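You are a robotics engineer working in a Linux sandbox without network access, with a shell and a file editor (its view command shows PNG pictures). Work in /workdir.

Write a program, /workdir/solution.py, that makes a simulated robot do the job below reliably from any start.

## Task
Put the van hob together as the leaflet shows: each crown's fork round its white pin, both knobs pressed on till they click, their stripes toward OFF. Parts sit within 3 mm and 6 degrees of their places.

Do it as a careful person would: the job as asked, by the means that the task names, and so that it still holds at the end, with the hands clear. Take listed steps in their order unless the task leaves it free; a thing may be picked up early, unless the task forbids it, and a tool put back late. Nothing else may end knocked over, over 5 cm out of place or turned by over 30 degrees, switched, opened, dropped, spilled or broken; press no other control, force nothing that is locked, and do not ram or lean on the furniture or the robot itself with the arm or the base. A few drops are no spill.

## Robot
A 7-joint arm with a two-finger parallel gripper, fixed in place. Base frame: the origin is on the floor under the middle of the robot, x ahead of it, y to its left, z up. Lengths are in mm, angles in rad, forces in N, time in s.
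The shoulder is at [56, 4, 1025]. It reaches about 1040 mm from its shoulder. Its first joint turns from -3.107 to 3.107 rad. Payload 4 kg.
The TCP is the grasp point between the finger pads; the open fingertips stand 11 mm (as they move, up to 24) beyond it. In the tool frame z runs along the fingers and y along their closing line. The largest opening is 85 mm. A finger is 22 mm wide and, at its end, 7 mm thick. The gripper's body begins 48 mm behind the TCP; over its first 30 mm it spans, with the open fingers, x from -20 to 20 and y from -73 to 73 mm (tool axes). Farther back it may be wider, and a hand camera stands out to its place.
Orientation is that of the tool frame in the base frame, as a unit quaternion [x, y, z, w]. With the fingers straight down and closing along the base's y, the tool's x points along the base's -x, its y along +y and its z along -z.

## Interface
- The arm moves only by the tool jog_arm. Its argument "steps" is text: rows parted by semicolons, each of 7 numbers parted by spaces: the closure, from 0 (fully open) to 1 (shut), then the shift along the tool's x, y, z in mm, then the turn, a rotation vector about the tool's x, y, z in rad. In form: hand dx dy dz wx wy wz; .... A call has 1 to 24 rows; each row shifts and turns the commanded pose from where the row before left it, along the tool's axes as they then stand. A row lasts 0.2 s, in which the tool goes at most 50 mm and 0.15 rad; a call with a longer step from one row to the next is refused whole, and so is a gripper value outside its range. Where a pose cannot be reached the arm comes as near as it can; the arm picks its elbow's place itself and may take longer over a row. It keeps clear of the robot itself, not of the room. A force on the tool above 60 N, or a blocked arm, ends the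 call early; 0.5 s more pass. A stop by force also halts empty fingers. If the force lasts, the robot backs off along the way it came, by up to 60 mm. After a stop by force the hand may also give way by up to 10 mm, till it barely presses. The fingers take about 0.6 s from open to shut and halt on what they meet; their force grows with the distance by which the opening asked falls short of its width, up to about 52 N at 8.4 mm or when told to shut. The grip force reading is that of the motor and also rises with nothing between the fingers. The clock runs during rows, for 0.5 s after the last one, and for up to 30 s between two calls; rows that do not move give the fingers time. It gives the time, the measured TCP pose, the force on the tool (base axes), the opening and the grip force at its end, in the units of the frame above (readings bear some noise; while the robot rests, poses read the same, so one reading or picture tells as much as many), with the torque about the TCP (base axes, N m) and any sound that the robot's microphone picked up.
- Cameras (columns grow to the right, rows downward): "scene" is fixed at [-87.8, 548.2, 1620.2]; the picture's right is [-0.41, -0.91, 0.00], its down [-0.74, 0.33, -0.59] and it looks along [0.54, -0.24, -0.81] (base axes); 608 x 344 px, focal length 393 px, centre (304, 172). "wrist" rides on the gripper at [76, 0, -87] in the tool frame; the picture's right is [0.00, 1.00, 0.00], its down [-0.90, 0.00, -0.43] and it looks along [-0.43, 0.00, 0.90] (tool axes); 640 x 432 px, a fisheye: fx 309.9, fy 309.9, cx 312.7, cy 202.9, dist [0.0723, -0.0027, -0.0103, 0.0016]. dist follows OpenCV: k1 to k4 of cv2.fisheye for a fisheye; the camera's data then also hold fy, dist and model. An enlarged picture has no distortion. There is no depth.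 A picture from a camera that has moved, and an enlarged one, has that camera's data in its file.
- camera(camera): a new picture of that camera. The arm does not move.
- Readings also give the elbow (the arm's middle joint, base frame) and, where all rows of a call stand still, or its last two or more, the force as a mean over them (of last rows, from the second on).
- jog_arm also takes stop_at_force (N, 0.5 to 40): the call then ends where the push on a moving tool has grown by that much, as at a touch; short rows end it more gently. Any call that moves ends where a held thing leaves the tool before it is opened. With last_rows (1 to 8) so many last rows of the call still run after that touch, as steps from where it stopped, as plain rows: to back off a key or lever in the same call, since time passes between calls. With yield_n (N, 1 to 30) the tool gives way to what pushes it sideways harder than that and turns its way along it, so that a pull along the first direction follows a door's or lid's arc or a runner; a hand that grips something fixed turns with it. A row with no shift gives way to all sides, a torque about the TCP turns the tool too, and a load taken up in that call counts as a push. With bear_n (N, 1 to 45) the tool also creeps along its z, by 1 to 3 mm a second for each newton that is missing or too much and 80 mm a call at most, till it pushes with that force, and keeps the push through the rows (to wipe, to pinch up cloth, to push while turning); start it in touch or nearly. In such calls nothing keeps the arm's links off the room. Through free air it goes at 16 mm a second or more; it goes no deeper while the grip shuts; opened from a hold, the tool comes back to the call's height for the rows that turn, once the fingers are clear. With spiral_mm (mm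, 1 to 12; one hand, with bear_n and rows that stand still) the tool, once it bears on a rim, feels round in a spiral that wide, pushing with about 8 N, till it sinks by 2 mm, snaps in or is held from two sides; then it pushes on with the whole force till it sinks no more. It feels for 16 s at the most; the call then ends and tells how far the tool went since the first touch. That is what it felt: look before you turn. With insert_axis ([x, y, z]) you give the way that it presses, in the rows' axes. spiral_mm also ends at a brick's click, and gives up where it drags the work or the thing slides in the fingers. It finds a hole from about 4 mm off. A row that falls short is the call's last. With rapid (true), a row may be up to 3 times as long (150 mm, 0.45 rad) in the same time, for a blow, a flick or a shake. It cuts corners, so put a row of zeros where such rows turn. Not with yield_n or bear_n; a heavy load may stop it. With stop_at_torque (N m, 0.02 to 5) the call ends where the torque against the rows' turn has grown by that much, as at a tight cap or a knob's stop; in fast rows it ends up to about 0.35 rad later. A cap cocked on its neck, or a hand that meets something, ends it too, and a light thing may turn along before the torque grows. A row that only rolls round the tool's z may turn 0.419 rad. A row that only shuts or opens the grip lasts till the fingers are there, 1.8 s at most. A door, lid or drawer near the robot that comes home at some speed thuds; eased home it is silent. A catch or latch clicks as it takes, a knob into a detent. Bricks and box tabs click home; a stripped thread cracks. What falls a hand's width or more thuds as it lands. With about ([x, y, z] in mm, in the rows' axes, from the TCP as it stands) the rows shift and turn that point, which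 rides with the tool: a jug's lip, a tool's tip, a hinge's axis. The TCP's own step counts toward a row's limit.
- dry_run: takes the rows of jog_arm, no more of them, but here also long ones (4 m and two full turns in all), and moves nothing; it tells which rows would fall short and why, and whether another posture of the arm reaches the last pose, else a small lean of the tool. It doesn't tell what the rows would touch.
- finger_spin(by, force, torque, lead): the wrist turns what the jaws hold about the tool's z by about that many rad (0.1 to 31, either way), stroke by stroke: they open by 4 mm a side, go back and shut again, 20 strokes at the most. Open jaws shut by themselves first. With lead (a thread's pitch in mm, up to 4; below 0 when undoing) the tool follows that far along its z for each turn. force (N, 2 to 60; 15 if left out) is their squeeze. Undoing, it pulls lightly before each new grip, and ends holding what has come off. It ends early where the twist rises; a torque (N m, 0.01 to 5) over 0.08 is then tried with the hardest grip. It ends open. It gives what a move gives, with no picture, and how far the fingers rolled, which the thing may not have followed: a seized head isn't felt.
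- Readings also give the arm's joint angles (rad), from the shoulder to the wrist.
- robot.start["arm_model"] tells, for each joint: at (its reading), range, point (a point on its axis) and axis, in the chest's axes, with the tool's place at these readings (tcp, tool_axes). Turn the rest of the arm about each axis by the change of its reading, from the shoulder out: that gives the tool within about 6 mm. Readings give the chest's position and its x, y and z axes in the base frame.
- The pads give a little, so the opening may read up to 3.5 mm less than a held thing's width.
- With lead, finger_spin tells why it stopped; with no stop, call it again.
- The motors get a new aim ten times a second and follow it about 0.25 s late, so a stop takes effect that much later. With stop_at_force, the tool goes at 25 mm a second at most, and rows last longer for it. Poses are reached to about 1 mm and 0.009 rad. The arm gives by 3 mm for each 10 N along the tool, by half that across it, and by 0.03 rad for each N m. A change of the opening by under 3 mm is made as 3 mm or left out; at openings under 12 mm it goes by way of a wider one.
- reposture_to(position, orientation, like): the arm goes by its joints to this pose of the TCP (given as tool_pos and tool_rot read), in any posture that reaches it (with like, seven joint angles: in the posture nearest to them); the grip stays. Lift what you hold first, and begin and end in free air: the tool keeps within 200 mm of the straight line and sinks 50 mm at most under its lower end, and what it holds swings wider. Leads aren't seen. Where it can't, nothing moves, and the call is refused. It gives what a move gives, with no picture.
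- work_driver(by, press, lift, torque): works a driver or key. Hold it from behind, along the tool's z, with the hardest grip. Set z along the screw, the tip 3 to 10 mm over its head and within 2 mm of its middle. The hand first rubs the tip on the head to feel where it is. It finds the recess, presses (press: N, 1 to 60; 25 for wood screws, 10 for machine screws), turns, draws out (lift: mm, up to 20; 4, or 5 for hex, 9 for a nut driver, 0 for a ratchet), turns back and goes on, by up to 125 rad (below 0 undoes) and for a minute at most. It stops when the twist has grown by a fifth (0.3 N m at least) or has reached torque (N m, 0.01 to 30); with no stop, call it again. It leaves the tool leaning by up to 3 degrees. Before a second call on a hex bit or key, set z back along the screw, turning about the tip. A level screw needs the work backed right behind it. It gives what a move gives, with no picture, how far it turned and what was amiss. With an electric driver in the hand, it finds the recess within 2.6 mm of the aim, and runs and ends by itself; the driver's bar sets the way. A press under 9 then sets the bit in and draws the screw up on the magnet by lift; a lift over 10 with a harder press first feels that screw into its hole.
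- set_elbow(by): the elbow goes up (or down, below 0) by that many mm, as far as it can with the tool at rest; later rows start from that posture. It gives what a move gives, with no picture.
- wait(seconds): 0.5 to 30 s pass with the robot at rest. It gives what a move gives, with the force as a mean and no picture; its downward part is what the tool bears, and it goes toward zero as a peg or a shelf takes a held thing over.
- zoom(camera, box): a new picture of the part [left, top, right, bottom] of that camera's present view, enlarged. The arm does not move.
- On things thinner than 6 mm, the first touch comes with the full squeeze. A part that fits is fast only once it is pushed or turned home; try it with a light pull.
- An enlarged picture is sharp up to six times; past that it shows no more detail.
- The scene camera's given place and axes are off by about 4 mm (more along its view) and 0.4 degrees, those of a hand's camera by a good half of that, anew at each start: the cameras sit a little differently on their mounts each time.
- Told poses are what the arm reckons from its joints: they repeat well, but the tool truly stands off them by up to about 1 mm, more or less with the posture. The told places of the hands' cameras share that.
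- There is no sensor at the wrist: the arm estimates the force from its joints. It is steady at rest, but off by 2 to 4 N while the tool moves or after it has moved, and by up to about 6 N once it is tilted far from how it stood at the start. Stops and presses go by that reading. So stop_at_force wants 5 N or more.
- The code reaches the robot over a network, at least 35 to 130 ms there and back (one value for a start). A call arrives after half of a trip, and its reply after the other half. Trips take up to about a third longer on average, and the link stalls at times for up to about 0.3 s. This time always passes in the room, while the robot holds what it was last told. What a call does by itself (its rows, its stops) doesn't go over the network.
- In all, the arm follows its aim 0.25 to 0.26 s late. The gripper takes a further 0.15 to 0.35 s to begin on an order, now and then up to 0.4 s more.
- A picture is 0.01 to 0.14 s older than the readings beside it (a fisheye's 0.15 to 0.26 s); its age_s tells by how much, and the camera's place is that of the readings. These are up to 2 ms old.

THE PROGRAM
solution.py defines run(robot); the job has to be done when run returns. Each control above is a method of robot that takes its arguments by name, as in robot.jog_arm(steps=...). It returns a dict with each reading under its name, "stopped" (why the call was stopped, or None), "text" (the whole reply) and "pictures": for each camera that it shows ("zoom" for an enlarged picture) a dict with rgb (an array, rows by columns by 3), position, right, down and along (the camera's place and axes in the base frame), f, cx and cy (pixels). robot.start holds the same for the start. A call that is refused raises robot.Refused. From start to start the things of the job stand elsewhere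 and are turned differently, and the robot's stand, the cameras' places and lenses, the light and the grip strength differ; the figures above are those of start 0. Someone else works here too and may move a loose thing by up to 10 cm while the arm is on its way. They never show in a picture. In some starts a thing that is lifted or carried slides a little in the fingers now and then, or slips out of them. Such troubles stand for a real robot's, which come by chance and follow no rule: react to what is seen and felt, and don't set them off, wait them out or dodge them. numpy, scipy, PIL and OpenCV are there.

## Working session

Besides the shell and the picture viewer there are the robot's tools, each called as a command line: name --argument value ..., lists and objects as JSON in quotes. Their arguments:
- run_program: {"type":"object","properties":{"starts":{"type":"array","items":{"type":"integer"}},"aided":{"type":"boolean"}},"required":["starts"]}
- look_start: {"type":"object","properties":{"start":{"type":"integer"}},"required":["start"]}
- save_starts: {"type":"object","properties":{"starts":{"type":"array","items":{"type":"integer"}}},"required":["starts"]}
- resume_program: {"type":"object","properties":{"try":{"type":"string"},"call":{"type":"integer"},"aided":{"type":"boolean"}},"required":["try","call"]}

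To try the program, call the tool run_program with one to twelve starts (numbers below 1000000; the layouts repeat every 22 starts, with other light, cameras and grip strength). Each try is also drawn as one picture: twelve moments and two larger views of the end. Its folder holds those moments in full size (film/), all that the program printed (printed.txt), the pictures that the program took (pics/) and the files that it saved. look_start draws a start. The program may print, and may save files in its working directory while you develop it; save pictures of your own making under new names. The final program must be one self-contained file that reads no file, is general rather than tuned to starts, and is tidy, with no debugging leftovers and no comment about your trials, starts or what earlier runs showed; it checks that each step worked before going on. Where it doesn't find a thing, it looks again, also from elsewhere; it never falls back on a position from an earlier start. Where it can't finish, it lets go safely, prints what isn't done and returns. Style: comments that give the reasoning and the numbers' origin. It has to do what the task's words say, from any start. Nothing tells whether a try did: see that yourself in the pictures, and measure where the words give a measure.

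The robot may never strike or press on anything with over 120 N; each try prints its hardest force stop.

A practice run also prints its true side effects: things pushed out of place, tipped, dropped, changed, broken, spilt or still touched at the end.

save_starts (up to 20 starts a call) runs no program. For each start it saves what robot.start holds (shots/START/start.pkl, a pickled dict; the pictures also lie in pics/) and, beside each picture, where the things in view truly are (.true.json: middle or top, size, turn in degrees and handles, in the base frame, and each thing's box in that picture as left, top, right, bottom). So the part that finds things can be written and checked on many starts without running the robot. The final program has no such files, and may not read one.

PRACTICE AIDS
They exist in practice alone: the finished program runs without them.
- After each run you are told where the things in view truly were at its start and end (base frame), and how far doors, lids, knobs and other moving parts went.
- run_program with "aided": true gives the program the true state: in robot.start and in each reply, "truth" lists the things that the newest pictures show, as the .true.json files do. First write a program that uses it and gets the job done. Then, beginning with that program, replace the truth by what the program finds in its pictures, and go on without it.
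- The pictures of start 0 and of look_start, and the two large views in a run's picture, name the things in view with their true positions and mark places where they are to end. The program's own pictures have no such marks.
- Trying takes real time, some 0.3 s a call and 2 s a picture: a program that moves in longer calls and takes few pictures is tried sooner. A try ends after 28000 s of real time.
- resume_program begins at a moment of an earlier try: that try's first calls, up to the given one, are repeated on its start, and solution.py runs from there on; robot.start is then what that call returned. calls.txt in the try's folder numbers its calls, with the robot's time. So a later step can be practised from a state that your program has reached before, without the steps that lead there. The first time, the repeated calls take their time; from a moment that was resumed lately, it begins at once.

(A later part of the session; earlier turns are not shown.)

```bash
cd /workdir && cat src/f_find.py src/g_bench.py
```

```text
# -------------------------------------------------------------------------------------- finding

def peaks(score, spacing, count, floor):
    """Rows and columns of the highest local maxima."""
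    rows, cols = np.nonzero((score == maximum_filter(score, spacing)) & (score > floor))
    order = np.argsort(-score[rows, cols])[:count]
    return rows[order], cols[order]


def dark_spots(view):
    """Pixels of small round dark spots, where the brightness curves upward in every direction."""
    depth = 0
    for size in (2.0, 3.0, 4.5):
        soft = cv2.GaussianBlur(view.rgb.mean(-1), (0, 0), size)
        xx, xy, yy = (cv2.Sobel(soft, -1, *order) / 4 for order in ((2, 0), (1, 1), (0, 2)))
        depth = np.maximum(depth, size ** 2 * ((xx + yy) / 2 - np.hypot((xx - yy) / 2, xy)))
    rows, cols = peaks(depth * (view.hidden == 0), 7, 120, 2.0)
    return np.c_[cols, rows]


def find_hob(view):
    """The hob's pose from the pattern of its grommets, or None. On a level plane 1 mm under the
    camera the pattern only appears scaled and turned, and its scale tells the height."""
    eye = view.camera[:3, 3]
    spots = (view.on_plane(dark_spots(view), eye[2] - 1) - eye)[:, :2] @ (1, 1j)
    if len(spots) < len(GROMMETS):
        return None
    pattern = GROMMETS[:, :2] @ (1, 1j)
    first, second = (spots[k] for k in np.triu_indices(len(spots), 1))
    middle = np.tile((first + second) / 2, 2)
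    # Any two spots may be the ends of one of the pattern's two long diagonals.
    factor = np.concatenate([(first - second) / (2 * corner) for corner in pattern[:2]])
    drop = 1 / np.abs(factor)
    where = middle[:, None] + factor[:, None] * pattern
    miss = cKDTree(np.c_[spots.real, spots.imag]).query(np.stack([where.real, where.imag], -1))[0]
    miss = np.minimum(miss * drop[:, None], 8).mean(1) + 8 * ((drop < 120) | (drop > 700))
    for k in np.argsort(miss)[:5]:
        place = eye + drop[k] * np.array([middle[k].real, middle[k].imag, -1])
        # The grommets look the same from the back; the brass washers mark the front.
        ways = [flat(*place, np.degrees(np.angle(factor[k])) + half) for half in (0, 180)]
        brass = [brassiness(view, T) for T in ways]
        if miss[k] < 2.5 and max(brass) > 25 + min(brass):
            return ways[np.argmax(brass)]
    return None


def brassiness(view, hob):
    """How much redder than blue the less yellow of the two washers is than the steel round it."""
    def tint(r, x, y):
        uv = view.project(carry(hob, circle(r, 0, x, y)))
        return np.mean(view.read(view.rgb, uv) @ (1, 0, -1))
    return min(tint(5, x, y) - tint(20, x, y) for x, y, _ in SPINDLES)


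def ring_sightings(view, kind, floor, span):
    """(score, place) where a part of this kind seems to stand on the plane `floor` (a pose), within
    span = (x, y) of its origin. The picture is laid onto the level of the part's round edges, and
    the score tells how well its edges there run along such rings."""
    pitch = 2.0
    xs, ys = np.meshgrid(*(np.arange(-s, s, pitch) for s in span))
    uv = view.project(carry(floor, np.dstack([xs, ys, np.full(xs.shape, kind.rings[0][1])])))
    plan = np.log(view.read(view.slopes(1.0)[2], uv) + 20)
    slope = (cv2.Sobel(plan, -1, 1, 0) + 1j * cv2.Sobel(plan, -1, 0, 1)) / 8
    # A single ring is a black disc, brighter outside. For the others an edge may go either way,
    # which doubling its angle takes care of. Slopes under 0.04 are the wood's grain.
    order = len(kind.rings)
    edges = (slope * (np.abs(slope) if order == 1 else slope)).mean(-1)
    edges /= maximum_filter(np.square(np.abs(slope)).mean(-1), 5) + 0.04 ** 2
    edges *= cv2.erode(view.clear(uv).astype(np.uint8), np.ones((3, 3)))
    steps = pitch * np.arange(-(kind.radius // 2) - 3, kind.radius // 2 + 4)
    z = steps + 1j * steps[:, None]
    weight = sum(np.exp(-0.5 * ((np.abs(z) - r) / 1.2) ** 2) / r for r, _ in kind.rings)
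    rings = weight / weight.sum() * np.exp(1j * order * np.angle(z))
    score = cv2.filter2D(edges.real, -1, rings.real) + cv2.filter2D(edges.imag, -1, rings.imag)
    score *= 1.4 if kind is SUPPORT else 1.0    # its own bars and legs break up its thin hoop
    return [(score[r, c], carry(floor, (xs[r, c], ys[r, c], 0))) for r, c in zip(*peaks(score, 15, 5, 0.3))]


def turned(view, kind, fit, spread, known):
    """The fit with its turn settled, and the score of that turn. If the turn is `known` already,
    the picture has to speak clearly for another one."""
    if not kind.period or fit.match == 0:
        return fit, 1.0
    score, T = best_turn(view, kind.shape, fit.pose, *((35, 0.004) if known else (kind.period // 2, 0)))
    return Fit(view, kind.shape, T, (*spread[:5], 0.3), reach=0.6), score


def stand_fit(view, kind, place):
    """The pose of an upright part within 12 mm of a place, or None if there is none of this kind."""
    spread = kind.spread(3, 1.5, 0.3)
    fit = locate(view, kind.shape, [flat(*place, a) for a in range(0, kind.period or 1, 30)], 12, spread)
    fit, score = turned(view, kind, fit, spread, known=False)
    return fit.pose if fit.match > 0.55 and score > 0.3 else None


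class Bench:
    """What is known of the table: the hob, the parts seen lying about and those already in place."""

    def __init__(self, hob):
        self.hob, self.sightings, self.placed = hob, [], []

    @property
    def table(self):
        return self.hob[2, 3] - HOB_HEIGHT

    @property
    def highest(self):
        """The top of the tallest thing on the table; the white pins stand 20 mm over the hob."""
        return self.hob[2, 3] + max([20] + [seat[2, 3] + kind.height for kind, seat in self.placed])

    def scan(self, view, middle, span):
        """Notes what this picture shows on the table within `span` of a point."""
        view.hide([carry(self.hob, HOB_BOX)], 0)
        floor = flat(*middle[:2], self.table, yaw_of(self.hob))
        self.sightings += [(score, kind, place) for kind in KINDS
                           for score, place in ring_sightings(view, kind, floor, (span, span))]

    def forget(self, middle, radius, view=None):
        """Drops the sightings round a point; with a view, only those that it shows whole."""
        def gone(kind, place):
            return np.linalg.norm((place - middle)[:2]) < radius and (
                view is None or view.clear(view.project(place + circle(kind.radius, 10))).mean() > 0.8)
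        self.sightings = [s for s in self.sightings if not gone(*s[1:])]

    def things(self):
        """The sightings that no better one overlaps."""
        kept = []
        for score, kind, place in sorted(self.sightings, key=lambda s: -s[0]):
            if all(np.linalg.norm(place - p) > 0.75 * (kind.radius + k.radius) for _, k, p in kept):
                kept.append((score, kind, place))
        return kept

    def likeliest(self, kind, ruled_out, near=None):
        """Where to look for a part of this kind, or None. A sighting that nothing contests comes
        first; of two good ones, that which is nearer to `near`."""
        for sightings in self.things(), self.sightings:
            own = [(score - (0 if near is None else min(np.linalg.norm(place - near) / 1000, 0.2)), place)
                   for score, k, place in sightings
                   if k is kind and all(np.linalg.norm(place - p) > 15 for p in ruled_out)]
            if own:
                return max(own, key=lambda s: s[0])[1]
        return None

    def obstacles(self, kind, place):
        """Upright cylinders (x, y, radius, top) in the hob's frame for all but the part at `place`."""
        place = carry(inv(self.hob), place)
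        found = [(carry(inv(self.hob), p), k) for score, k, p in self.things() if score > 0.42]
        found += [(seat[:3, 3], k) for k, seat in self.placed]
        return np.array([(x, y, 9, 13) for x, y, _ in SPINDLES if np.hypot(x - place[0], y - place[1]) > 9]
                        + [(*p[:2], k.radius, p[2] + k.height) for p, k in found
                           if np.linalg.norm((p - place)[:2]) > 0.6 * (kind.radius + k.radius)])

    def room(self, points, obstacles):
        """The least distance from these points to an obstacle, the hob or the leaflet."""
        p = carry(inv(self.hob), points)
        x, y, z = p.T[:, :, None]
        to_parts = np.maximum(np.hypot(x - obstacles[:, 0], y - obstacles[:, 1]) - obstacles[:, 2],
                              z - obstacles[:, 3])
        to_hob = np.maximum(HOB_BOX.min(0) - p, p - HOB_BOX.max(0)).max(1)
        # The leaflet stands some 150 mm behind the burners, leans back and is 265 mm tall.
        to_leaflet = np.maximum(140 + 0.45 * (z + HOB_HEIGHT) - y, z + HOB_HEIGHT - 280)
        return min(to_parts.min(), to_hob.min(), to_leaflet.min())


@functools.lru_cache
def hand_points(gap):
    """Points all over the gripper and the camera's housing, in the tool frame."""
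    solids = hand_solids(gap) + [block((30, 105), (-45, 45), (-135, -70))]
    return np.unique(np.vstack([(s[:, None] + s).reshape(-1, 3) / 2 for s in solids]).round(), axis=0)


def choose_grip(arm, bench, kind, part, seat, shunned):
    """The easiest way from the part's pose to its seat: a grip, and the two poses, each turned to
    the likeness that suits it best. Tool poses near those in `shunned`, tried in vain, cost extra."""
    def cheapest(T, tool_in_part, gap, obstacles, avoid):
        options = [(np.inf, T)]
        for likeness in (T @ R for R in kind.turns):
            tool = likeness @ tool_in_part
            cost = arm.strain(tool)
            if cost < np.inf:
                room = bench.room(carry(tool, hand_points(gap)), obstacles)
                cost += np.inf if room < 1 else max(0, 10 - room) / 3
                cost += sum(2 for S in avoid if np.linalg.norm(offset(S, tool)) < 20)
                options.append((cost + abs(wrap(yaw_of(tool) - arm.bearing(tool[:3, 3]))) / 300, likeness))
        return min(options, key=lambda o: o[0])

    by_part, by_seat = bench.obstacles(kind, part[:3, 3]), bench.obstacles(kind, seat[:3, 3])
    best = (np.inf,)
    for grip in kind.grips:
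        if grip.cost < best[0]:
            here = cheapest(part, grip.take, grip.opening, by_part, shunned)
            there = cheapest(seat, grip.hold, grip.opening, by_seat, [])
            best = min(best, (grip.cost + here[0] + there[0], grip, here[1], there[1]), key=lambda b: b[0])
    if best[0] == np.inf:
        raise Trouble('no grip reaches both the %s and its seat' % kind.name)
    return best[1:]
```

```bash
cd /workdir && cat src/h_job.py dev/shim.py dev/env.py dev/show.py dev/build.sh
```

```text
# ------------------------------------------------------------------------------------------ job

class Job:
    def __init__(self, robot):
        self.arm = Arm(robot)
        self.eye = Eye(self.arm)
        self.bench = None
        self.held = None        # the pose, in the tool's frame, of the part in the fingers
        self.origin = None      # where that part was taken from
        self.width = 0.0        # the opening that was read when it was gripped

    def travel(self, goal):
        """Up, across and down, with the fingers or the part in them 20 mm over everything."""
        arm = self.arm
        hang = 25 if self.held is None else -(arm.pose[:3, :3] @ self.held[:3, 3])[2]
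        level = self.bench.highest + 20 + hang
        for T in lifted(arm.pose, max(0, level - arm.pose[2, 3])), lifted(goal, max(0, level - goal[2, 3])), goal:
            if np.linalg.norm(offset(arm.pose, T)) > 3:
                arm.move(T)

    def look_at(self, point, distance, aside=0, tilt=20):
        """Takes the camera to about that distance from a point, as the arm can best manage it."""
        arm, bench = self.arm, self.bench
        points, obstacles = hand_points(85), bench.obstacles(KNOB, arm.shoulder)
        options = [(arm.strain(T) + abs(swing) / 40 + abs(lean - tilt) / 20, T)
                   for swing in range(-60, 61, 15) for lean in range(-10, 61, 5)
                   for T in [self.eye.aim(point, distance, yaw_of(bench.hob) + 90 + aside + swing, lean)]]
        for cost, T in sorted(options, key=lambda o: o[0]):
            if cost < np.inf and bench.room(carry(T, points), obstacles) > 25:
                return self.travel(T)
        raise Trouble('the camera cannot get over %s' % point.round())

    # Finding

    def learn_hob(self):
        """Finds the hob and measures it from four sides, which also shows how the camera really sits."""
        arm, eye = self.arm, self.eye
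        ahead = arm.bearing(arm.pose[:3, 3])
        for aside in (0, 30, -30, 60, -60, 15, -15, 100, -100):
            arm.unwind(ahead + aside)
            hob = find_hob(eye.wide())
            if hob is None:
                continue
            self.bench = self.bench or Bench(hob)
            self.bench.hob = hob
            looks = []
            for x, distance, side, tilt in (0, 330, 0, 20), (-90, 180, 70, 0), (0, 280, 0, 40), (90, 180, -70, 0):
                point = carry(hob, (x, 0, 0))
                self.look_at(point, distance, side, tilt)
                view = eye.zoom(point, 95 if x else 175)
                fit = locate(view, HOB, [hob], 12, (5, 5, 8, 0.5, 0.5, 1))
                if fit.match > 0.6:
                    looks.append((view, fit))
            if len(looks) >= 3:
                self.bench.hob = eye.calibrate(looks, hob)
                return
        raise Trouble('the hob is nowhere to be seen')

    def survey(self, rows):
        """Looks over the table round the hob from a row of places, or from several."""
        self.bench.sightings = []
        for y, distance in rows:
            for x in (345, 115, -115, -345):
                point = carry(self.bench.hob, (x, y, -HOB_HEIGHT))
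                self.look_at(point, distance, tilt=30)
                self.bench.scan(self.eye.wide(), point, 270)

    def find(self, kind):
        """The pose of a loose part of this kind, confirmed from close by."""
        bench, eye = self.bench, self.eye
        for rows in [], [(-60, 430)], [(-200, 360), (60, 360)]:
            if rows:
                self.survey(rows)
            ruled_out = []
            for _ in range(4):
                place = bench.likeliest(kind, ruled_out)
                if place is None:
                    break
                # It may have been moved since, and so may its neighbours.
                self.look_at(place, 250 + kind.radius)
                view = eye.wide()
                bench.forget(place, 160, view)
                bench.scan(view, place, 220)
                now = bench.likeliest(kind, ruled_out, place)
                if now is None or np.linalg.norm(now - place) > 40:
                    continue
                part = stand_fit(eye.zoom(now + (0, 0, kind.height / 2), kind.radius + 25), kind, now)
                if part is not None:
                    return part
                ruled_out.append(now)
        raise Trouble('no %s is to be seen' % kind.name)

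    def close_up(self, kind, T):
        return self.eye.zoom(carry(T, (0, 0, kind.height / 2)), kind.radius + 15)

    # Taking

    def take(self, kind, part, grip):
        """Grips the part and lifts it off."""
        arm = self.arm
        self.travel(lifted(part @ grip.take, 45))
        arm.open_to(grip.opening)
        fit = Fit(self.close_up(kind, part), kind.shape, part, (3, 3, 1.5, 0.3, 0.3, 0.3), reach=3)
        if fit.match < 0.45:
            raise Trouble('the %s is not where it was' % kind.name)
        part = fit.pose
        arm.line(lifted(part @ grip.take, 25), step=20, stop_at_force=8)
        arm.rest()
        arm.line(part @ grip.take, step=5, stop_at_force=8)
        arm.rest()
        if np.linalg.norm(offset(part @ grip.take, arm.pose)[:3]) > 3:
            raise Trouble('the fingers met something on the way down to the %s' % kind.name)
        # 8.4 mm short of the width gives the full force. Fingers told to shut would go on closing
        # behind a round part that slips, and shoot it away like a pip.
        arm.open_to(grip.width - 8.4 if grip.width > 20 else 0)
        arm.rest()
        if abs(arm.gap - grip.width) > 3.5:
            raise Trouble('the fingers closed to %.1f mm, which is not the %s' % (arm.gap, kind.name))
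        self.held, self.origin, self.width = inv(grip.hold), part, arm.gap
        self.bench.forget(part[:3, 3], kind.radius)
        arm.move(lifted(arm.pose, 35))

    @property
    def holding(self):
        return self.held is not None and self.arm.gap > self.width - 2.5

    def see_held(self, kind):
        """Measures how the part lies in the fingers; it may have slid in them."""
        arm = self.arm
        view = self.close_up(kind, arm.pose @ self.held)
        if not self.holding:
            raise Trouble('the %s has left the fingers' % kind.name)
        spread = kind.spread(3, 3, 3)
        fit = Fit(view, kind.shape, arm.pose @ self.held, spread, reach=3)
        if fit.match < 0.75:
            swings = [arm.pose @ turn('y', a) @ self.held for a in range(-30, 31, 5)]
            slid = locate(view, kind.shape, swings, 12, spread, arm.pose[:3, [0, 2]].T)
            fit = slid if slid.match > fit.match + 0.05 else fit
        fit = turned(view, kind, fit, spread, known=True)[0]
        if fit.match < 0.4:
            raise Trouble('it cannot be seen how the %s lies in the fingers' % kind.name)
        self.held = inv(arm.pose) @ fit.pose
        return fit

    # Placing

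    def see_seat(self, kind, seat):
        """The seat's pose as the camera sees it from here, so that its errors are the same for the
        part and the seat."""
        hob = self.bench.hob
        view = self.eye.zoom(carry(hob, (seat[0, 3], 0, 0)), 100)
        view.hide(kind.shape.at(self.arm.pose @ self.held))
        for k, T in self.bench.placed:
            view.hide(k.shape.at(hob @ T))
        # With no grommet in sight, the fit stays as the hob was measured at first.
        return Fit(view, HOB, hob, (1.5, 1.5, 1, 0.2, 0.2, 0.3), reach=3).pose @ seat

    def lower(self, kind, seat):
        """Lowers the held part by feel. Gives how far above its seat it came to rest."""
        arm = self.arm
        goal = seat @ inv(self.held)
        arm.line(lifted(goal, kind.entry + 4), step=5, stop_at_force=8)
        # The seat's chamfer may stop a first, light try; the arm yields sideways to a second.
        for force in 8, 12:
            arm.rest()
            arm.line(lifted(goal, -4), step=1.5, stop_at_force=force)
            arm.rest()
            height = arm.pose[2, 3] - goal[2, 3]
            if height < 1.5:
                break
        return height

    def press(self, clicks, idle):
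        """Pushes the knob on, some 6 N harder each time, until it is heard to click."""
        arm = self.arm
        for _ in range(14):
            if arm.clicks > clicks or arm.push - idle > 50:
                break
            arm.line(lifted(arm.pose, -2), step=1)
        arm.line(lifted(arm.pose, max(0.3 * (arm.push - idle - 5), 0)), step=3)    # the arm gives 0.3 mm/N
        return arm.clicks > clicks

    def let_go(self):
        self.arm.open_to(max(self.arm.gap + 12, 20))
        self.held = None
        self.arm.line(lifted(self.arm.pose, 50), step=25)

    def put(self, kind, seat):
        """Brings the held part into its seat, given in the hob's frame, and lets go."""
        arm = self.arm
        for _ in range(3):
            self.travel(lifted(self.bench.hob @ seat @ inv(self.held), 28))
            self.see_held(kind)
            seen = self.see_seat(kind, seat)
            clicks, idle = arm.clicks, arm.push
            height = self.lower(kind, seen)
            if height < 2.5 and (kind is not KNOB or self.press(clicks, idle)):
                return self.let_go()
            arm.line(lifted(arm.pose, 28), step=10)
        raise Trouble('the %s does not go into its seat' % kind.name)

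    def sits(self, kind, seat):
        """Whether the part is seen in its seat, well within the 3 mm and 6 degrees allowed."""
        seat = self.bench.hob @ seat
        view, spread = self.close_up(kind, seat), kind.spread(3, 3, 3)
        fit = turned(view, kind, Fit(view, kind.shape, seat, spread, reach=3), spread, known=True)[0]
        d = offset(seat, fit.pose)
        return fit.match > 0.4 and np.linalg.norm(d[:3]) < 2.5 and np.linalg.norm(d[3:]) < 5

    def back_off(self, kind):
        """Frees the hand after trouble. A part that is still held goes back where it came from."""
        arm = self.arm
        if self.holding:
            goal = self.origin @ inv(self.held)
            self.travel(lifted(goal, 25))
            arm.line(lifted(goal, -4), step=3, stop_at_force=8)
        if self.held is not None:
            self.bench.sightings.append((1.0, kind, np.r_[(arm.pose @ self.held)[:2, 3], self.bench.table]))
        self.let_go()

    def fit_part(self, kind, seat):
        """One step of the leaflet, tried afresh after any trouble."""
        arm, bench = self.arm, self.bench
        shunned = []
        for attempt in range(6):
            try:
                arm.unwind(arm.bearing(bench.hob[:3, 3]))
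                arm.open_to(85)
                grip, part, goal = choose_grip(arm, bench, kind, self.find(kind), bench.hob @ seat, shunned)
                shunned.append(part @ grip.take)
                self.take(kind, part, grip)
                self.see_held(kind)
                self.put(kind, inv(bench.hob) @ goal)
                if not self.sits(kind, inv(bench.hob) @ goal):
                    raise Trouble('the %s does not sit right' % kind.name)
                bench.placed.append((kind, seat))
                return
            except Trouble as trouble:
                print('Trying again: %s.' % trouble)
                self.back_off(kind)
        raise Trouble('the %s could not be fitted' % kind.name)


def run(robot):
    job = Job(robot)
    left = list(STEPS)
    try:
        job.learn_hob()
        while left:
            job.fit_part(*left[0][1:])
            left.pop(0)
    except Trouble as trouble:
        print('Stopped: %s.' % trouble)
    job.arm.unwind(job.arm.bearing(job.arm.pose[:3, 3]))
    print('Not done: ' + ', '.join(name for name, _, _ in left) + '.' if left else 'The hob is together.')


# ======== DEV SHIM
import pickle as _pk, time as _tm, sys as _sys
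np.set_printoptions(suppress=True, precision=2, linewidth=200)
_LOG = []
_old_view = Eye._view
def _view(self, picture):
    v = _old_view(self, picture)
    f = _sys._getframe(2)
    _LOG.append(dict(tag=f.f_code.co_name, up=f.f_back.f_code.co_name, T=self.arm.pose, gap=self.arm.gap, mount=self.mount, t=self.arm.reply['time_s'],
                     pic={k: x for k, x in picture.items() if k != 'rgb'}, truth=self.arm.reply.get('truth'), kind=getattr(f.f_locals.get('kind'), 'name', None)))
    v.index = len(_LOG) - 1
    _pk.dump(_LOG, open('log.pkl', 'wb'))
    return v
Eye._view = _view
_F = open('dev.txt', 'w', buffering=1)
def _p(*a): print(*a, file=_F)
_J = {}
def _t(): return '%6.1f' % _J['job'].arm.reply['time_s'] if 'job' in _J else ''
_old_call = Arm.call
def _call(self, control, **kw):
    try: st = _old_call(self, control, **kw)
    except Exception as e:
        _p(_t(), 'EXC', control, repr(e)[:300]); raise
    r = self.reply
    extra = [l for l in r['text'].split('\n') if l and not l.startswith(('time_s','tool_','force','mean force','moment','finger_','joint','elbow','chest'))]
    if (st or extra or control == 'set_elbow'): _p(_t(), '   call', control, (st or '').split(';')[0].replace('the force on the tool changed by as much as was asked', 'touch'), '|', ' / '.join(x for x in extra if not x.startswith('stopped'))[:200], 'F', r['force'], 'gap', r['finger_gap'])
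    return st
Arm.call = _call
def _wrap(cls, name, show):
    old = getattr(cls, name) if cls else globals()[name]
    def f(*a, **k):
        try: r = old(*a, **k)
        except Trouble as e:
            _p(_t(), 'TROUBLE in', name, e); raise
        s = show(r, *a, **k)
        if s is not None: _p(_t(), name, s)
        return r
    if cls: setattr(cls, name, f)
    else: globals()[name] = f
def _ps(T): return '(%.1f %.1f %.1f y%.1f l%.1f)' % (*T[:3, 3], yaw_of(T), lean_of(T))
_fits = []
_old_fit = Fit.__init__
def _fit(self, view, shape, T, *a, **k):
    _old_fit(self, view, shape, T, *a, **k); self.start = T; self.view_index = getattr(view, 'index', -1); _fits.append(self); del _fits[:-12]
    if self.view_index >= 0: _LOG[self.view_index].setdefault('fits', []).append((next((k.name for k in KINDS if k.shape is shape), 'hob'), T, self.pose, self.match))
Fit.__init__ = _fit
def _fs(f): return 'v%d m%.2f n%d d%s' % (f.view_index, f.match, len(f.points), offset(f.start, f.pose))
_old_init = Job.__init__
def _init(self, robot): _old_init(self, robot); _J['job'] = self
Job.__init__ = _init
_wrap(Job, 'learn_hob', lambda r, s: '%s mount %s' % (_ps(s.bench.hob), offset(np.eye(4), s.eye.mount)))
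_wrap(Job, 'survey', lambda r, s, rows: ' '.join('%s:%.2f(%d,%d)' % (k.name, sc, *p[:2]) for sc, k, p in s.bench.things()))
_wrap(None, 'stand_fit', lambda r, v, k, p: '%s v%d m%.2f turn %.2f %s' % (k.name, v.index, _fits[-1].match, _J.get('ts', 1), None if r is None else _ps(r)))
_wrap(None, 'turned', lambda r, v, k, f, *a, **kw: _J.update(ts=r[1], td=offset(f.pose, r[0].pose)[5]))
_wrap(None, 'choose_grip', lambda r, a, b, k, *x: 'heading %.0f tilt %.0f twist %.0f width %.0f j7 %.1f' % (yaw_of(r[0].hold), np.degrees(np.arcsin(r[0].hold[2, 0])), np.linalg.norm(offset(r[0].take, r[0].hold)[3:]), r[0].width, a.joints(r[1] @ r[0].take)[6]))
_wrap(Job, 'take', lambda r, s, k, p, g: '%s gap %.1f grip %.0f' % (_fs(_fits[-1]), s.arm.gap, s.arm.reply['finger_force']))
_old_see = Job.see_held
def _see(self, kind):
    h = self.held; n = len(_LOG); f = _old_see(self, kind); _p(_t(), 'see_held v%d m%.2f n%d' % (f.view_index, f.match, len(f.points)), 'moved', offset(h, self.held), 'turn %.2f %.1f' % (_J['ts'], _J['td']), 'fits', len(_LOG[-1].get('fits', []))); return f
Job.see_held = _see
_wrap(Job, 'see_seat', lambda r, s, k, seat: _fs(_fits[-1]))
_wrap(Job, 'lower', lambda r, s, k, seat: 'height %.1f at %s F %s' % (r, offset(seat, s.arm.pose @ s.held), s.arm.reply['force']))
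_wrap(Job, 'press', lambda r, s, *a: '%s F %s' % (r, s.arm.reply['force']))
_wrap(Job, 'sits', lambda r, s, k, seat: '%s v%d m%.2f turn %.2f %s' % (r, _fits[-1].view_index, _fits[-1].match, _J['ts'], offset(s.bench.hob @ seat, _fits[-1].pose)))
_wrap(Job, 'fit_part', lambda r, s, k, seat: '=== done %s cpu %.0f' % (k.name, _tm.process_time()))
_wrap(Job, 'back_off', lambda r, s, *a: 'done at %s' % s.arm.pose[:3, 3])
_print = print
def print(*a, **k):
    if 'file' not in k: _print(_t(), 'PRINT', *a, file=_F)
    _print(*a, **k)
_old_run = run
def run(robot):
    try: _old_run(robot)
    finally: _pk.dump(_LOG, open('log.pkl', 'wb'))
import pickle, json, glob, sys, os
from PIL import Image
for f in sorted(glob.glob('/workdir/src/*.py'))+['/workdir/dev/dbg.py']: exec(compile(open(f).read(), f, 'exec'))
def load(run,n):
    f=glob.glob(f'runs/{run}/pics/{n:03d}_*.png')[-1]; d=json.load(open(f[:-4]+'.json')); d['rgb']=np.array(Image.open(f).convert('RGB')); return d
def views(run):
    """Views of a logged run, in order."""
    L = pickle.load(open(f'/workdir/runs/{run}/log.pkl','rb'))
    fs = sorted(f for f in glob.glob(f'/workdir/runs/{run}/pics/*.png') if not os.path.basename(f).startswith('000_'))
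    assert len(fs) >= len(L), (len(fs), len(L))
    for f, l in zip(fs, L): l['file'] = f
    return L
def mk(l, mount=None):
    d = dict(l['pic']); d['rgb'] = np.array(Image.open(l['file']).convert('RGB'))
    v = View(d, l['mount'] if mount is None else mount); v.hide([carry(l['T'], s) for s in hand_solids(l['gap'])]); return v
NAMES={'large burner crown':LARGE_CROWN,'small burner crown':SMALL_CROWN,'large burner lid':LARGE_LID,'small burner lid':SMALL_LID,'hob knob':KNOB,'pan support':SUPPORT}
def true_pose(t):
    k=NAMES[t['name']]; x,y,_=t['centre']; z=t['foot_top_z'][0]
    if 'crown' in t['name']: return flat(x,y,z,t['yaw']-90)@pose((-5.5,0,0))
    return flat(x,y,z,t['yaw']+(90 if k is KNOB else 45))
class Fake:
    def __init__(s,i): s.start=pickle.load(open(f'/workdir/shots/{i}/start.pkl','rb'))
exec(open('/workdir/dev/env.py').read())
# usage: show.py size cols run:idx,idx run:idx
size=int(sys.argv[1]); cols=int(sys.argv[2]); ims=[]
SH={k.name:k.shape for k in KINDS}; SH['hob']=HOB
for a in sys.argv[3:]:
    run,idx=a.split(':'); L=views(run)
    for i in idx.split(','):
        raw=i.endswith('r'); i=int(i.rstrip('r')); l=L[i]; v=mk(l); items=[]; txt=''
        if l.get('fits') and not raw:
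            n,T0,T,m=max(l['fits'][-4:],key=lambda f:f[3]); f=Fit(v,SH[n],T,(.01,)*6,reach=0.1); items=[f]; txt='%s %.2f'%(n,m)
        ims.append(label(overlay(v,items,not raw),'%s v%d %s %s'%(run[4:],i,l['up'],txt)))
sheet(ims,'/workdir/pics/m.png',cols,size)
#!/bin/sh
cd /workdir; cat src/*.py dev/shim.py > solution.py; python3 -m py_compile solution.py
```

```bash
cd /workdir && ls runs | tail -30; for k in 5 8 10 12 13 14 15 16 17 18 19; do echo "== $k"; grep -E "TROUBLE|EXC|left the tool|set_elbow" runs/009_start$k/dev.txt | cut -c1-220; done
```

```text
003_start0
004_start0
005_start0
006_start1
006_start2
006_start3
006_start7
007_start0
007_start1
008_start10
008_start11
008_start2
008_start3
008_start4
008_start5
008_start6
008_start7
008_start8
008_start9
009_start10
009_start12
009_start13
009_start14
009_start15
009_start16
009_start17
009_start18
009_start19
009_start5
009_start8
== 5
 291.3    call jog_arm stopped in row 2: the held thing left the tool |  F [1.2, -0.7, 2.0] gap 0.0
 291.3 TROUBLE in take the arm stopped: stopped in row 2: the held thing left the tool; the commanded pose is now the measured one
 291.3 PRINT Trying again: the arm stopped: stopped in row 2: the held thing left the tool; the commanded pose is now the measured one.
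 316.8 TROUBLE in take the pan support is not where it was
== 8
 132.5 TROUBLE in take the fingers closed to 32.4 mm, which is not the small crown
 231.8    call jog_arm stopped in row 3: the held thing left the tool | heard: thud F [-1.9, -0.8, 0.1] gap 47.2
 231.8 PRINT Trying again: the arm stopped: stopped in row 3: the held thing left the tool; the commanded pose is now the measured one.
 257.3    call set_elbow  | out of reach, approached as far as the arm can: row 1 F [0.6, 0.5, 0.2] gap 85.3
 259.1    call set_elbow  | out of reach, approached as far as the arm can: row 1 F [0.5, 0.6, 0.1] gap 85.3
 260.9    call set_elbow  | out of reach, approached as far as the arm can: row 1 F [0.5, 0.6, 0.3] gap 85.3
 284.3    call set_elbow  | out of reach, approached as far as the arm can: row 1 F [-0.5, 0.0, 0.8] gap 85.3
 286.1    call set_elbow  | out of reach, approached as far as the arm can: row 1 F [-0.6, 0.0, 0.7] gap 85.3
 287.8    call set_elbow  | out of reach, approached as far as the arm can: row 1 F [-0.4, -0.1, 0.9] gap 85.3
 312.8    call set_elbow  | out of reach, approached as far as the arm can: row 1 F [0.2, -0.7, 1.9] gap 85.3
 314.5    call set_elbow  | out of reach, approached as far as the arm can: row 1 F [0.1, -0.6, 1.6] gap 85.3
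 316.3    call set_elbow  | out of reach, approached as far as the arm can: row 1 F [0.0, -0.6, 1.8] gap 85.3
 342.2    call set_elbow  | out of reach, approached as far as the arm can: row 1 F [-0.4, -1.0, 1.2] gap 85.3
 344.0    call set_elbow  | out of reach, approached as far as the arm can: row 1 F [-0.5, -0.9, 1.1] gap 85.3
 345.7    call set_elbow  | out of reach, approached as far as the arm can: row 1 F [-0.4, -0.9, 1.1] gap 85.3
 370.7    call set_elbow  | out of reach, approached as far as the arm can: row 1 F [-0.2, -0.7, 0.7] gap 85.3
 372.5    call set_elbow  | out of reach, approached as far as the arm can: row 1 F [-0.2, -0.7, 0.8] gap 85.3
 374.3    call set_elbow  | out of reach, approached as far as the arm can: row 1 F [-0.1, -0.7, 0.8] gap 85.3
 377.0 TROUBLE in fit_part the large lid could not be fitted
== 10
   2.8 EXC reposture_to Refused('it found no way there; nothing moved')
 189.6    call jog_arm stopped in row 5: the held thing left the tool |  F [-0.2, -0.4, 1.3] gap 44.9
 189.6 PRINT Trying again: the arm stopped: stopped in row 5: the held thing left the tool; the commanded pose is now the measured one.
== 12
  68.3 TROUBLE in take the large crown is not where it was
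 416.1    call jog_arm stopped in row 2: the held thing left the tool |  F [0.2, -1.0, -1.1] gap 0.0
 416.1 TROUBLE in take the arm stopped: stopped in row 2: the held thing left the tool; the commanded pose is now the measured one
 416.1 PRINT Trying again: the arm stopped: stopped in row 2: the held thing left the tool; the commanded pose is now the measured one.
== 13
== 14
== 15
  79.5    call jog_arm stopped in row 6: the held thing left the tool | heard: thud F [-0.5, -2.1, 0.9] gap 44.0
  79.5 PRINT Trying again: the arm stopped: stopped in row 6: the held thing left the tool; the commanded pose is now the measured one.
 301.2 TROUBLE in take the pan support is not where it was
== 16
 280.7 TROUBLE in take the pan support is not where it was
== 17
== 18
== 19
  63.9 TROUBLE in take the large crown is not where it was
```

```bash
cd /workdir && cut -c1-230 runs/009_start8/dev.txt | head -90; cat dev/dbg.py
```

```text
  29.2 learn_hob (622.1 282.1 783.2 y-45.3 l0.0) mount [-2.19 -1.58 -0.18  0.11 -0.36  0.09]
  54.6 survey small lid:0.69(780,-108) pan support:0.65(872,92) knob:0.62(515,108) large crown:0.61(664,-53) large lid:0.59(307,340) pan support:0.59(380,540) knob:0.58(754,26) small crown:0.51(204,413) knob:0.32(319,181) knob:0.3
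  62.5 stand_fit large crown v10 m0.98 turn 0.83 (664.4 -55.5 741.5 y-55.5 l0.0)
  62.5 choose_grip heading 165 tilt 15 twist 0 width 52 j7 2.2
  80.4 take v11 m0.91 n273 d[ 0.02  0.24 -0.62 -0.06 -0.07 -0.17] gap 52.1 grip 50
  81.5 see_held v12 m0.88 n263 moved [ 0.57  0.34 -0.37 -0.22 -0.3   0.01] turn 0.29 -0.0 fits 2
  88.5 see_held v13 m0.82 n247 moved [-0.91  0.23  0.52  0.12  0.32 -0.77] turn 0.81 -0.0 fits 2
  89.9 see_seat v14 m1.00 n197 d[ 0.37 -0.59  0.15  0.02  0.02 -0.01]
  97.2 lower height 0.0 at [-0.67  0.38  0.03  0.03 -0.15 -0.08] F [-1.1, 0.3, 5.2]
 101.9 sits True v15 m0.89 turn 0.78 [-0.21  0.6   0.2  -0.13  0.1  -0.11]
 101.9 fit_part === done large crown cpu 2
 116.6 stand_fit small crown v17 m0.99 turn 0.83 (205.5 412.1 741.9 y165.0 l0.1)
 116.6 choose_grip heading 165 tilt 15 twist 0 width 41 j7 -2.2
 132.5 TROUBLE in take the fingers closed to 32.4 mm, which is not the small crown
 132.5 PRINT Trying again: the fingers closed to 32.4 mm, which is not the small crown.
 135.7 back_off done at [200.5 415.1 823. ]
 156.1 stand_fit small crown v21 m0.98 turn 0.84 (228.1 498.7 741.2 y163.7 l0.0)
 156.1 choose_grip heading 165 tilt 15 twist 0 width 41 j7 -2.1
 173.9 take v22 m0.93 n280 d[ 0.48 -0.22  0.11 -0.01 -0.05 -0.04] gap 40.5 grip 50
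 175.0 see_held v23 m0.93 n280 moved [ 0.11 -0.37  0.05  0.23 -0.17 -0.23] turn 0.85 0.0 fits 2
 182.6 see_held v24 m0.72 n217 moved [-0.1   0.75 -0.12 -0.08  0.18 -0.52] turn 0.74 -0.0 fits 5
 184.2 see_seat v25 m1.00 n162 d[-0.17  0.47  0.02  0.02 -0.01  0.06]
 191.3 lower height -0.2 at [-0.27  0.36 -0.22 -0.03 -0.24  0.26] F [0.0, -1.2, 5.1]
 196.1 sits True v26 m0.79 turn 0.47 [-0.91  0.19 -0.22 -0.04  0.04  0.24]
 196.1 fit_part === done small crown cpu 4
 210.4 stand_fit large lid v28 m0.92 turn 1.00 (308.1 341.6 740.9 y0.0 l0.0)
 210.4 choose_grip heading 0 tilt 15 twist 0 width 56 j7 -2.1
 228.0 take v29 m0.78 n234 d[-0.2   0.09 -0.14 -0.02 -0.05 -0.12] gap 55.9 grip 50
 229.1 see_held v30 m0.88 n265 moved [ 0.23  0.31  0.56  1.05 -0.41 -0.  ] turn 1.00 0.0 fits 1
 231.8    call jog_arm stopped in row 3: the held thing left the tool | heard: thud F [-1.9, -0.8, 0.1] gap 47.2
 231.8 PRINT Trying again: the arm stopped: stopped in row 3: the held thing left the tool; the commanded pose is now the measured one.
 234.6 back_off done at [365.9 344.2 898.8]
 251.7 stand_fit large lid v33 m0.47 turn 1.00 None
 256.4    call jog_arm  | out of reach, approached as far as the arm can: row 4 (row 4: the arm would meet the robot's body; short by 31.0 mm and 0.052 rad) F [0.5, 0.5, 0.4] gap 85.3
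 257.3    call set_elbow  | out of reach, approached as far as the arm can: row 1 F [0.6, 0.5, 0.2] gap 85.3
 258.2    call jog_arm  | out of reach, approached as far as the arm can: row 1 (row 1: the arm would meet the robot's body; short by 19.0 mm and 0.035 rad) F [0.5, 0.6, 0.2] gap 85.3
 259.1    call set_elbow  | out of reach, approached as far as the arm can: row 1 F [0.5, 0.6, 0.1] gap 85.3
 259.9    call jog_arm  | out of reach, approached as far as the arm can: row 1 (row 1: the arm would meet the robot's body; short by 19.0 mm and 0.035 rad) F [0.5, 0.7, 0.1] gap 85.3
 260.9    call set_elbow  | out of reach, approached as far as the arm can: row 1 F [0.5, 0.6, 0.3] gap 85.3
 260.9 PRINT Trying again: the arm does not get to [-122.  132.  910.].
 264.0 back_off done at [ 45.7 226.6 967.3]
 277.4 stand_fit large lid v36 m0.16 turn 1.00 None
 283.4    call jog_arm  | out of reach, approached as far as the arm can: row 7 (row 7: the arm would meet the robot's body; short by 25.0 mm and 0.017 rad) F [-0.3, -0.1, 0.8] gap 85.3
 284.3    call set_elbow  | out of reach, approached as far as the arm can: row 1 F [-0.5, 0.0, 0.8] gap 85.3
 285.1    call jog_arm  | out of reach, approached as far as the arm can: row 1 (row 1: the arm would meet the robot's body; short by 19.0 mm and 0.017 rad) F [-0.5, -0.1, 0.8] gap 85.3
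 286.1    call set_elbow  | out of reach, approached as far as the arm can: row 1 F [-0.6, 0.0, 0.7] gap 85.3
 286.9    call jog_arm  | out of reach, approached as far as the arm can: row 1 (row 1: the arm would meet the robot's body; short by 19.0 mm and 0.017 rad) F [-0.4, 0.0, 0.6] gap 85.3
 287.8    call set_elbow  | out of reach, approached as far as the arm can: row 1 F [-0.4, -0.1, 0.9] gap 85.3
 287.8 PRINT Trying again: the arm does not get to [-122.  132.  910.].
 290.5 back_off done at [ 62.  192.4 965.5]
 293.0    call jog_arm  | out of reach, approached as far as the arm can: row 1 (row 1: the arm would meet the robot's body; short by 17.0 mm and 0.0 rad) F [-0.7, 0.0, -0.6] gap 85.3
 306.6 stand_fit large lid v38 m0.47 turn 1.00 None
 311.8    call jog_arm  | out of reach, approached as far as the arm can: row 6 (row 6: the arm would meet the robot's body; short by 20.0 mm and 0.017 rad) F [0.4, -0.8, 2.0] gap 85.3
 312.8    call set_elbow  | out of reach, approached as far as the arm can: row 1 F [0.2, -0.7, 1.9] gap 85.3
 313.6    call jog_arm  | out of reach, approached as far as the arm can: row 1 (row 1: the arm would meet the robot's body; short by 16.0 mm and 0.017 rad) F [0.1, -0.6, 1.8] gap 85.3
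 314.5    call set_elbow  | out of reach, approached as far as the arm can: row 1 F [0.1, -0.6, 1.6] gap 85.3
 315.4    call jog_arm  | out of reach, approached as far as the arm can: row 1 (row 1: the arm would meet the robot's body; short by 20.0 mm and 0.017 rad) F [0.2, -0.7, 1.7] gap 85.3
 316.3    call set_elbow  | out of reach, approached as far as the arm can: row 1 F [0.0, -0.6, 1.8] gap 85.3
 316.3 PRINT Trying again: the arm does not get to [-122.  132.  910.].
 319.1 back_off done at [ 67.6 190.3 963.9]
 321.6    call jog_arm  | out of reach, approached as far as the arm can: row 1 (row 1: the arm would meet the robot's body; short by 18.0 mm and 0.0 rad) F [-0.9, -1.0, 0.7] gap 85.3
 335.5 stand_fit large lid v40 m0.47 turn 1.00 None
 341.3    call jog_arm  | out of reach, approached as far as the arm can: row 7 (row 7: the arm would meet the robot's body; short by 36.0 mm and 0.035 rad) F [-0.4, -0.9, 1.3] gap 85.3
 342.2    call set_elbow  | out of reach, approached as far as the arm can: row 1 F [-0.4, -1.0, 1.2] gap 85.3
 343.0    call jog_arm  | out of reach, approached as far as the arm can: row 1 (row 1: the arm would meet the robot's body; short by 20.0 mm and 0.017 rad) F [-0.5, -1.0, 1.2] gap 85.3
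 344.0    call set_elbow  | out of reach, approached as far as the arm can: row 1 F [-0.5, -0.9, 1.1] gap 85.3
 344.8    call jog_arm  | out of reach, approached as far as the arm can: row 1 (row 1: the arm would meet the robot's body; short by 20.0 mm and 0.017 rad) F [-0.5, -0.9, 1.2] gap 85.3
 345.7    call set_elbow  | out of reach, approached as far as the arm can: row 1 F [-0.4, -0.9, 1.1] gap 85.3
 345.7 PRINT Trying again: the arm does not get to [-122.  132.  910.].
 348.4 back_off done at [ 69.1 191.2 963. ]
 350.9    call jog_arm  | out of reach, approached as far as the arm can: row 1 (row 1: the arm would meet the robot's body; short by 18.0 mm and 0.0 rad) F [-0.3, -2.0, -1.9] gap 85.3
 364.4 stand_fit large lid v42 m0.47 turn 1.00 None
 369.7    call jog_arm  | out of reach, approached as far as the arm can: row 6 (row 6: the arm would meet the robot's body; short by 20.0 mm and 0.017 rad) F [-0.2, -0.8, 0.9] gap 85.3
 370.7    call set_elbow  | out of reach, approached as far as the arm can: row 1 F [-0.2, -0.7, 0.7] gap 85.3
 371.5    call jog_arm  | out of reach, approached as far as the arm can: row 1 (row 1: the arm would meet the robot's body; short by 20.0 mm and 0.017 rad) F [-0.1, -0.6, 0.7] gap 85.3
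 372.5    call set_elbow  | out of reach, approached as far as the arm can: row 1 F [-0.2, -0.7, 0.8] gap 85.3
 373.3    call jog_arm  | out of reach, approached as far as the arm can: row 1 (row 1: the arm would meet the robot's body; short by 17.0 mm and 0.017 rad) F [-0.1, -0.7, 0.8] gap 85.3
 374.3    call set_elbow  | out of reach, approached as far as the arm can: row 1 F [-0.1, -0.7, 0.8] gap 85.3
 374.3 PRINT Trying again: the arm does not get to [-122.  132.  910.].
 377.0 back_off done at [ 68.6 191.2 963.9]
 377.0 TROUBLE in fit_part the large lid could not be fitted
 377.0 PRINT Stopped: the large lid could not be fitted.
 379.5    call jog_arm  | out of reach, approached as far as the arm can: row 1 (row 1: the arm would meet the robot's body; short by 17.0 mm and 0.0 rad) F [-0.6, -1.2, -0.5] gap 85.3
 387.2 PRINT Not done: large lid, small lid, left pan support, right pan support, left knob, right knob.
np.set_printoptions(suppress=True, precision=2, linewidth=200)
def overlay(view, items, hidden=True):
    im = np.clip(view.rgb,0,255).astype(np.uint8).copy()
    if hidden:
        cs,_ = cv2.findContours(view.hidden, cv2.RETR_LIST, cv2.CHAIN_APPROX_NONE); cv2.drawContours(im, cs, -1, (0,120,255), 1)
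    for it in items:
        if isinstance(it, Fit):
            if not hasattr(it,'tried'): continue
            uv = view.project(carry(it.pose, it.tried)); ok = it.found
        else:
            p,_,_ = edge_points(view, it[0], it[1], 600); uv = view.project(carry(it[1], p)); ok = np.ones(len(uv), bool)
        for u,o in zip(uv,ok):
            cv2.circle(im, tuple(np.round(u*16).astype(int)), 16, (0,255,0) if o else (255,0,0), -1, cv2.LINE_AA, 4)
    return im
def sheet(ims, path, cols=3, size=None):
    if size: ims=[cv2.resize(i,None,fx=size/640,fy=size/640,interpolation=cv2.INTER_AREA) for i in ims]
    h=max(i.shape[0] for i in ims); w=max(i.shape[1] for i in ims)
    W=np.zeros((h*((len(ims)+cols-1)//cols), w*cols,3),np.uint8)
    for k,i in enumerate(ims): W[k//cols*h:k//cols*h+i.shape[0], k%cols*w:k%cols*w+i.shape[1]]=i
    cv2.imwrite(path, W[...,::-1])
def label(im, text, y=14):
    cv2.putText(im, text, (4,y), cv2.FONT_HERSHEY_SIMPLEX, 0.5, (0,0,0), 3); cv2.putText(im, text, (4,y), cv2.FONT_HERSHEY_SIMPLEX, 0.5, (255,255,0), 1); return im
```

```bash
cd /workdir && python3 dev/show.py 480 3 009_start8:18,31r,32r,33r,33,35r,36r,37r,38r && ls runs/009_start8 && cat runs/009_start8/printed.txt | tail -5
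```

```text
calls.txt
dev.txt
film
film.png
log.pkl
pics
printed.txt
solution.py
Trying again: the arm does not get to [-122.  132.  910.].
Trying again: the arm does not get to [-122.  132.  910.].
Trying again: the arm does not get to [-122.  132.  910.].
Stopped: the large lid could not be fitted.
Not done: large lid, small lid, left pan support, right pan support, left knob, right knob.
```

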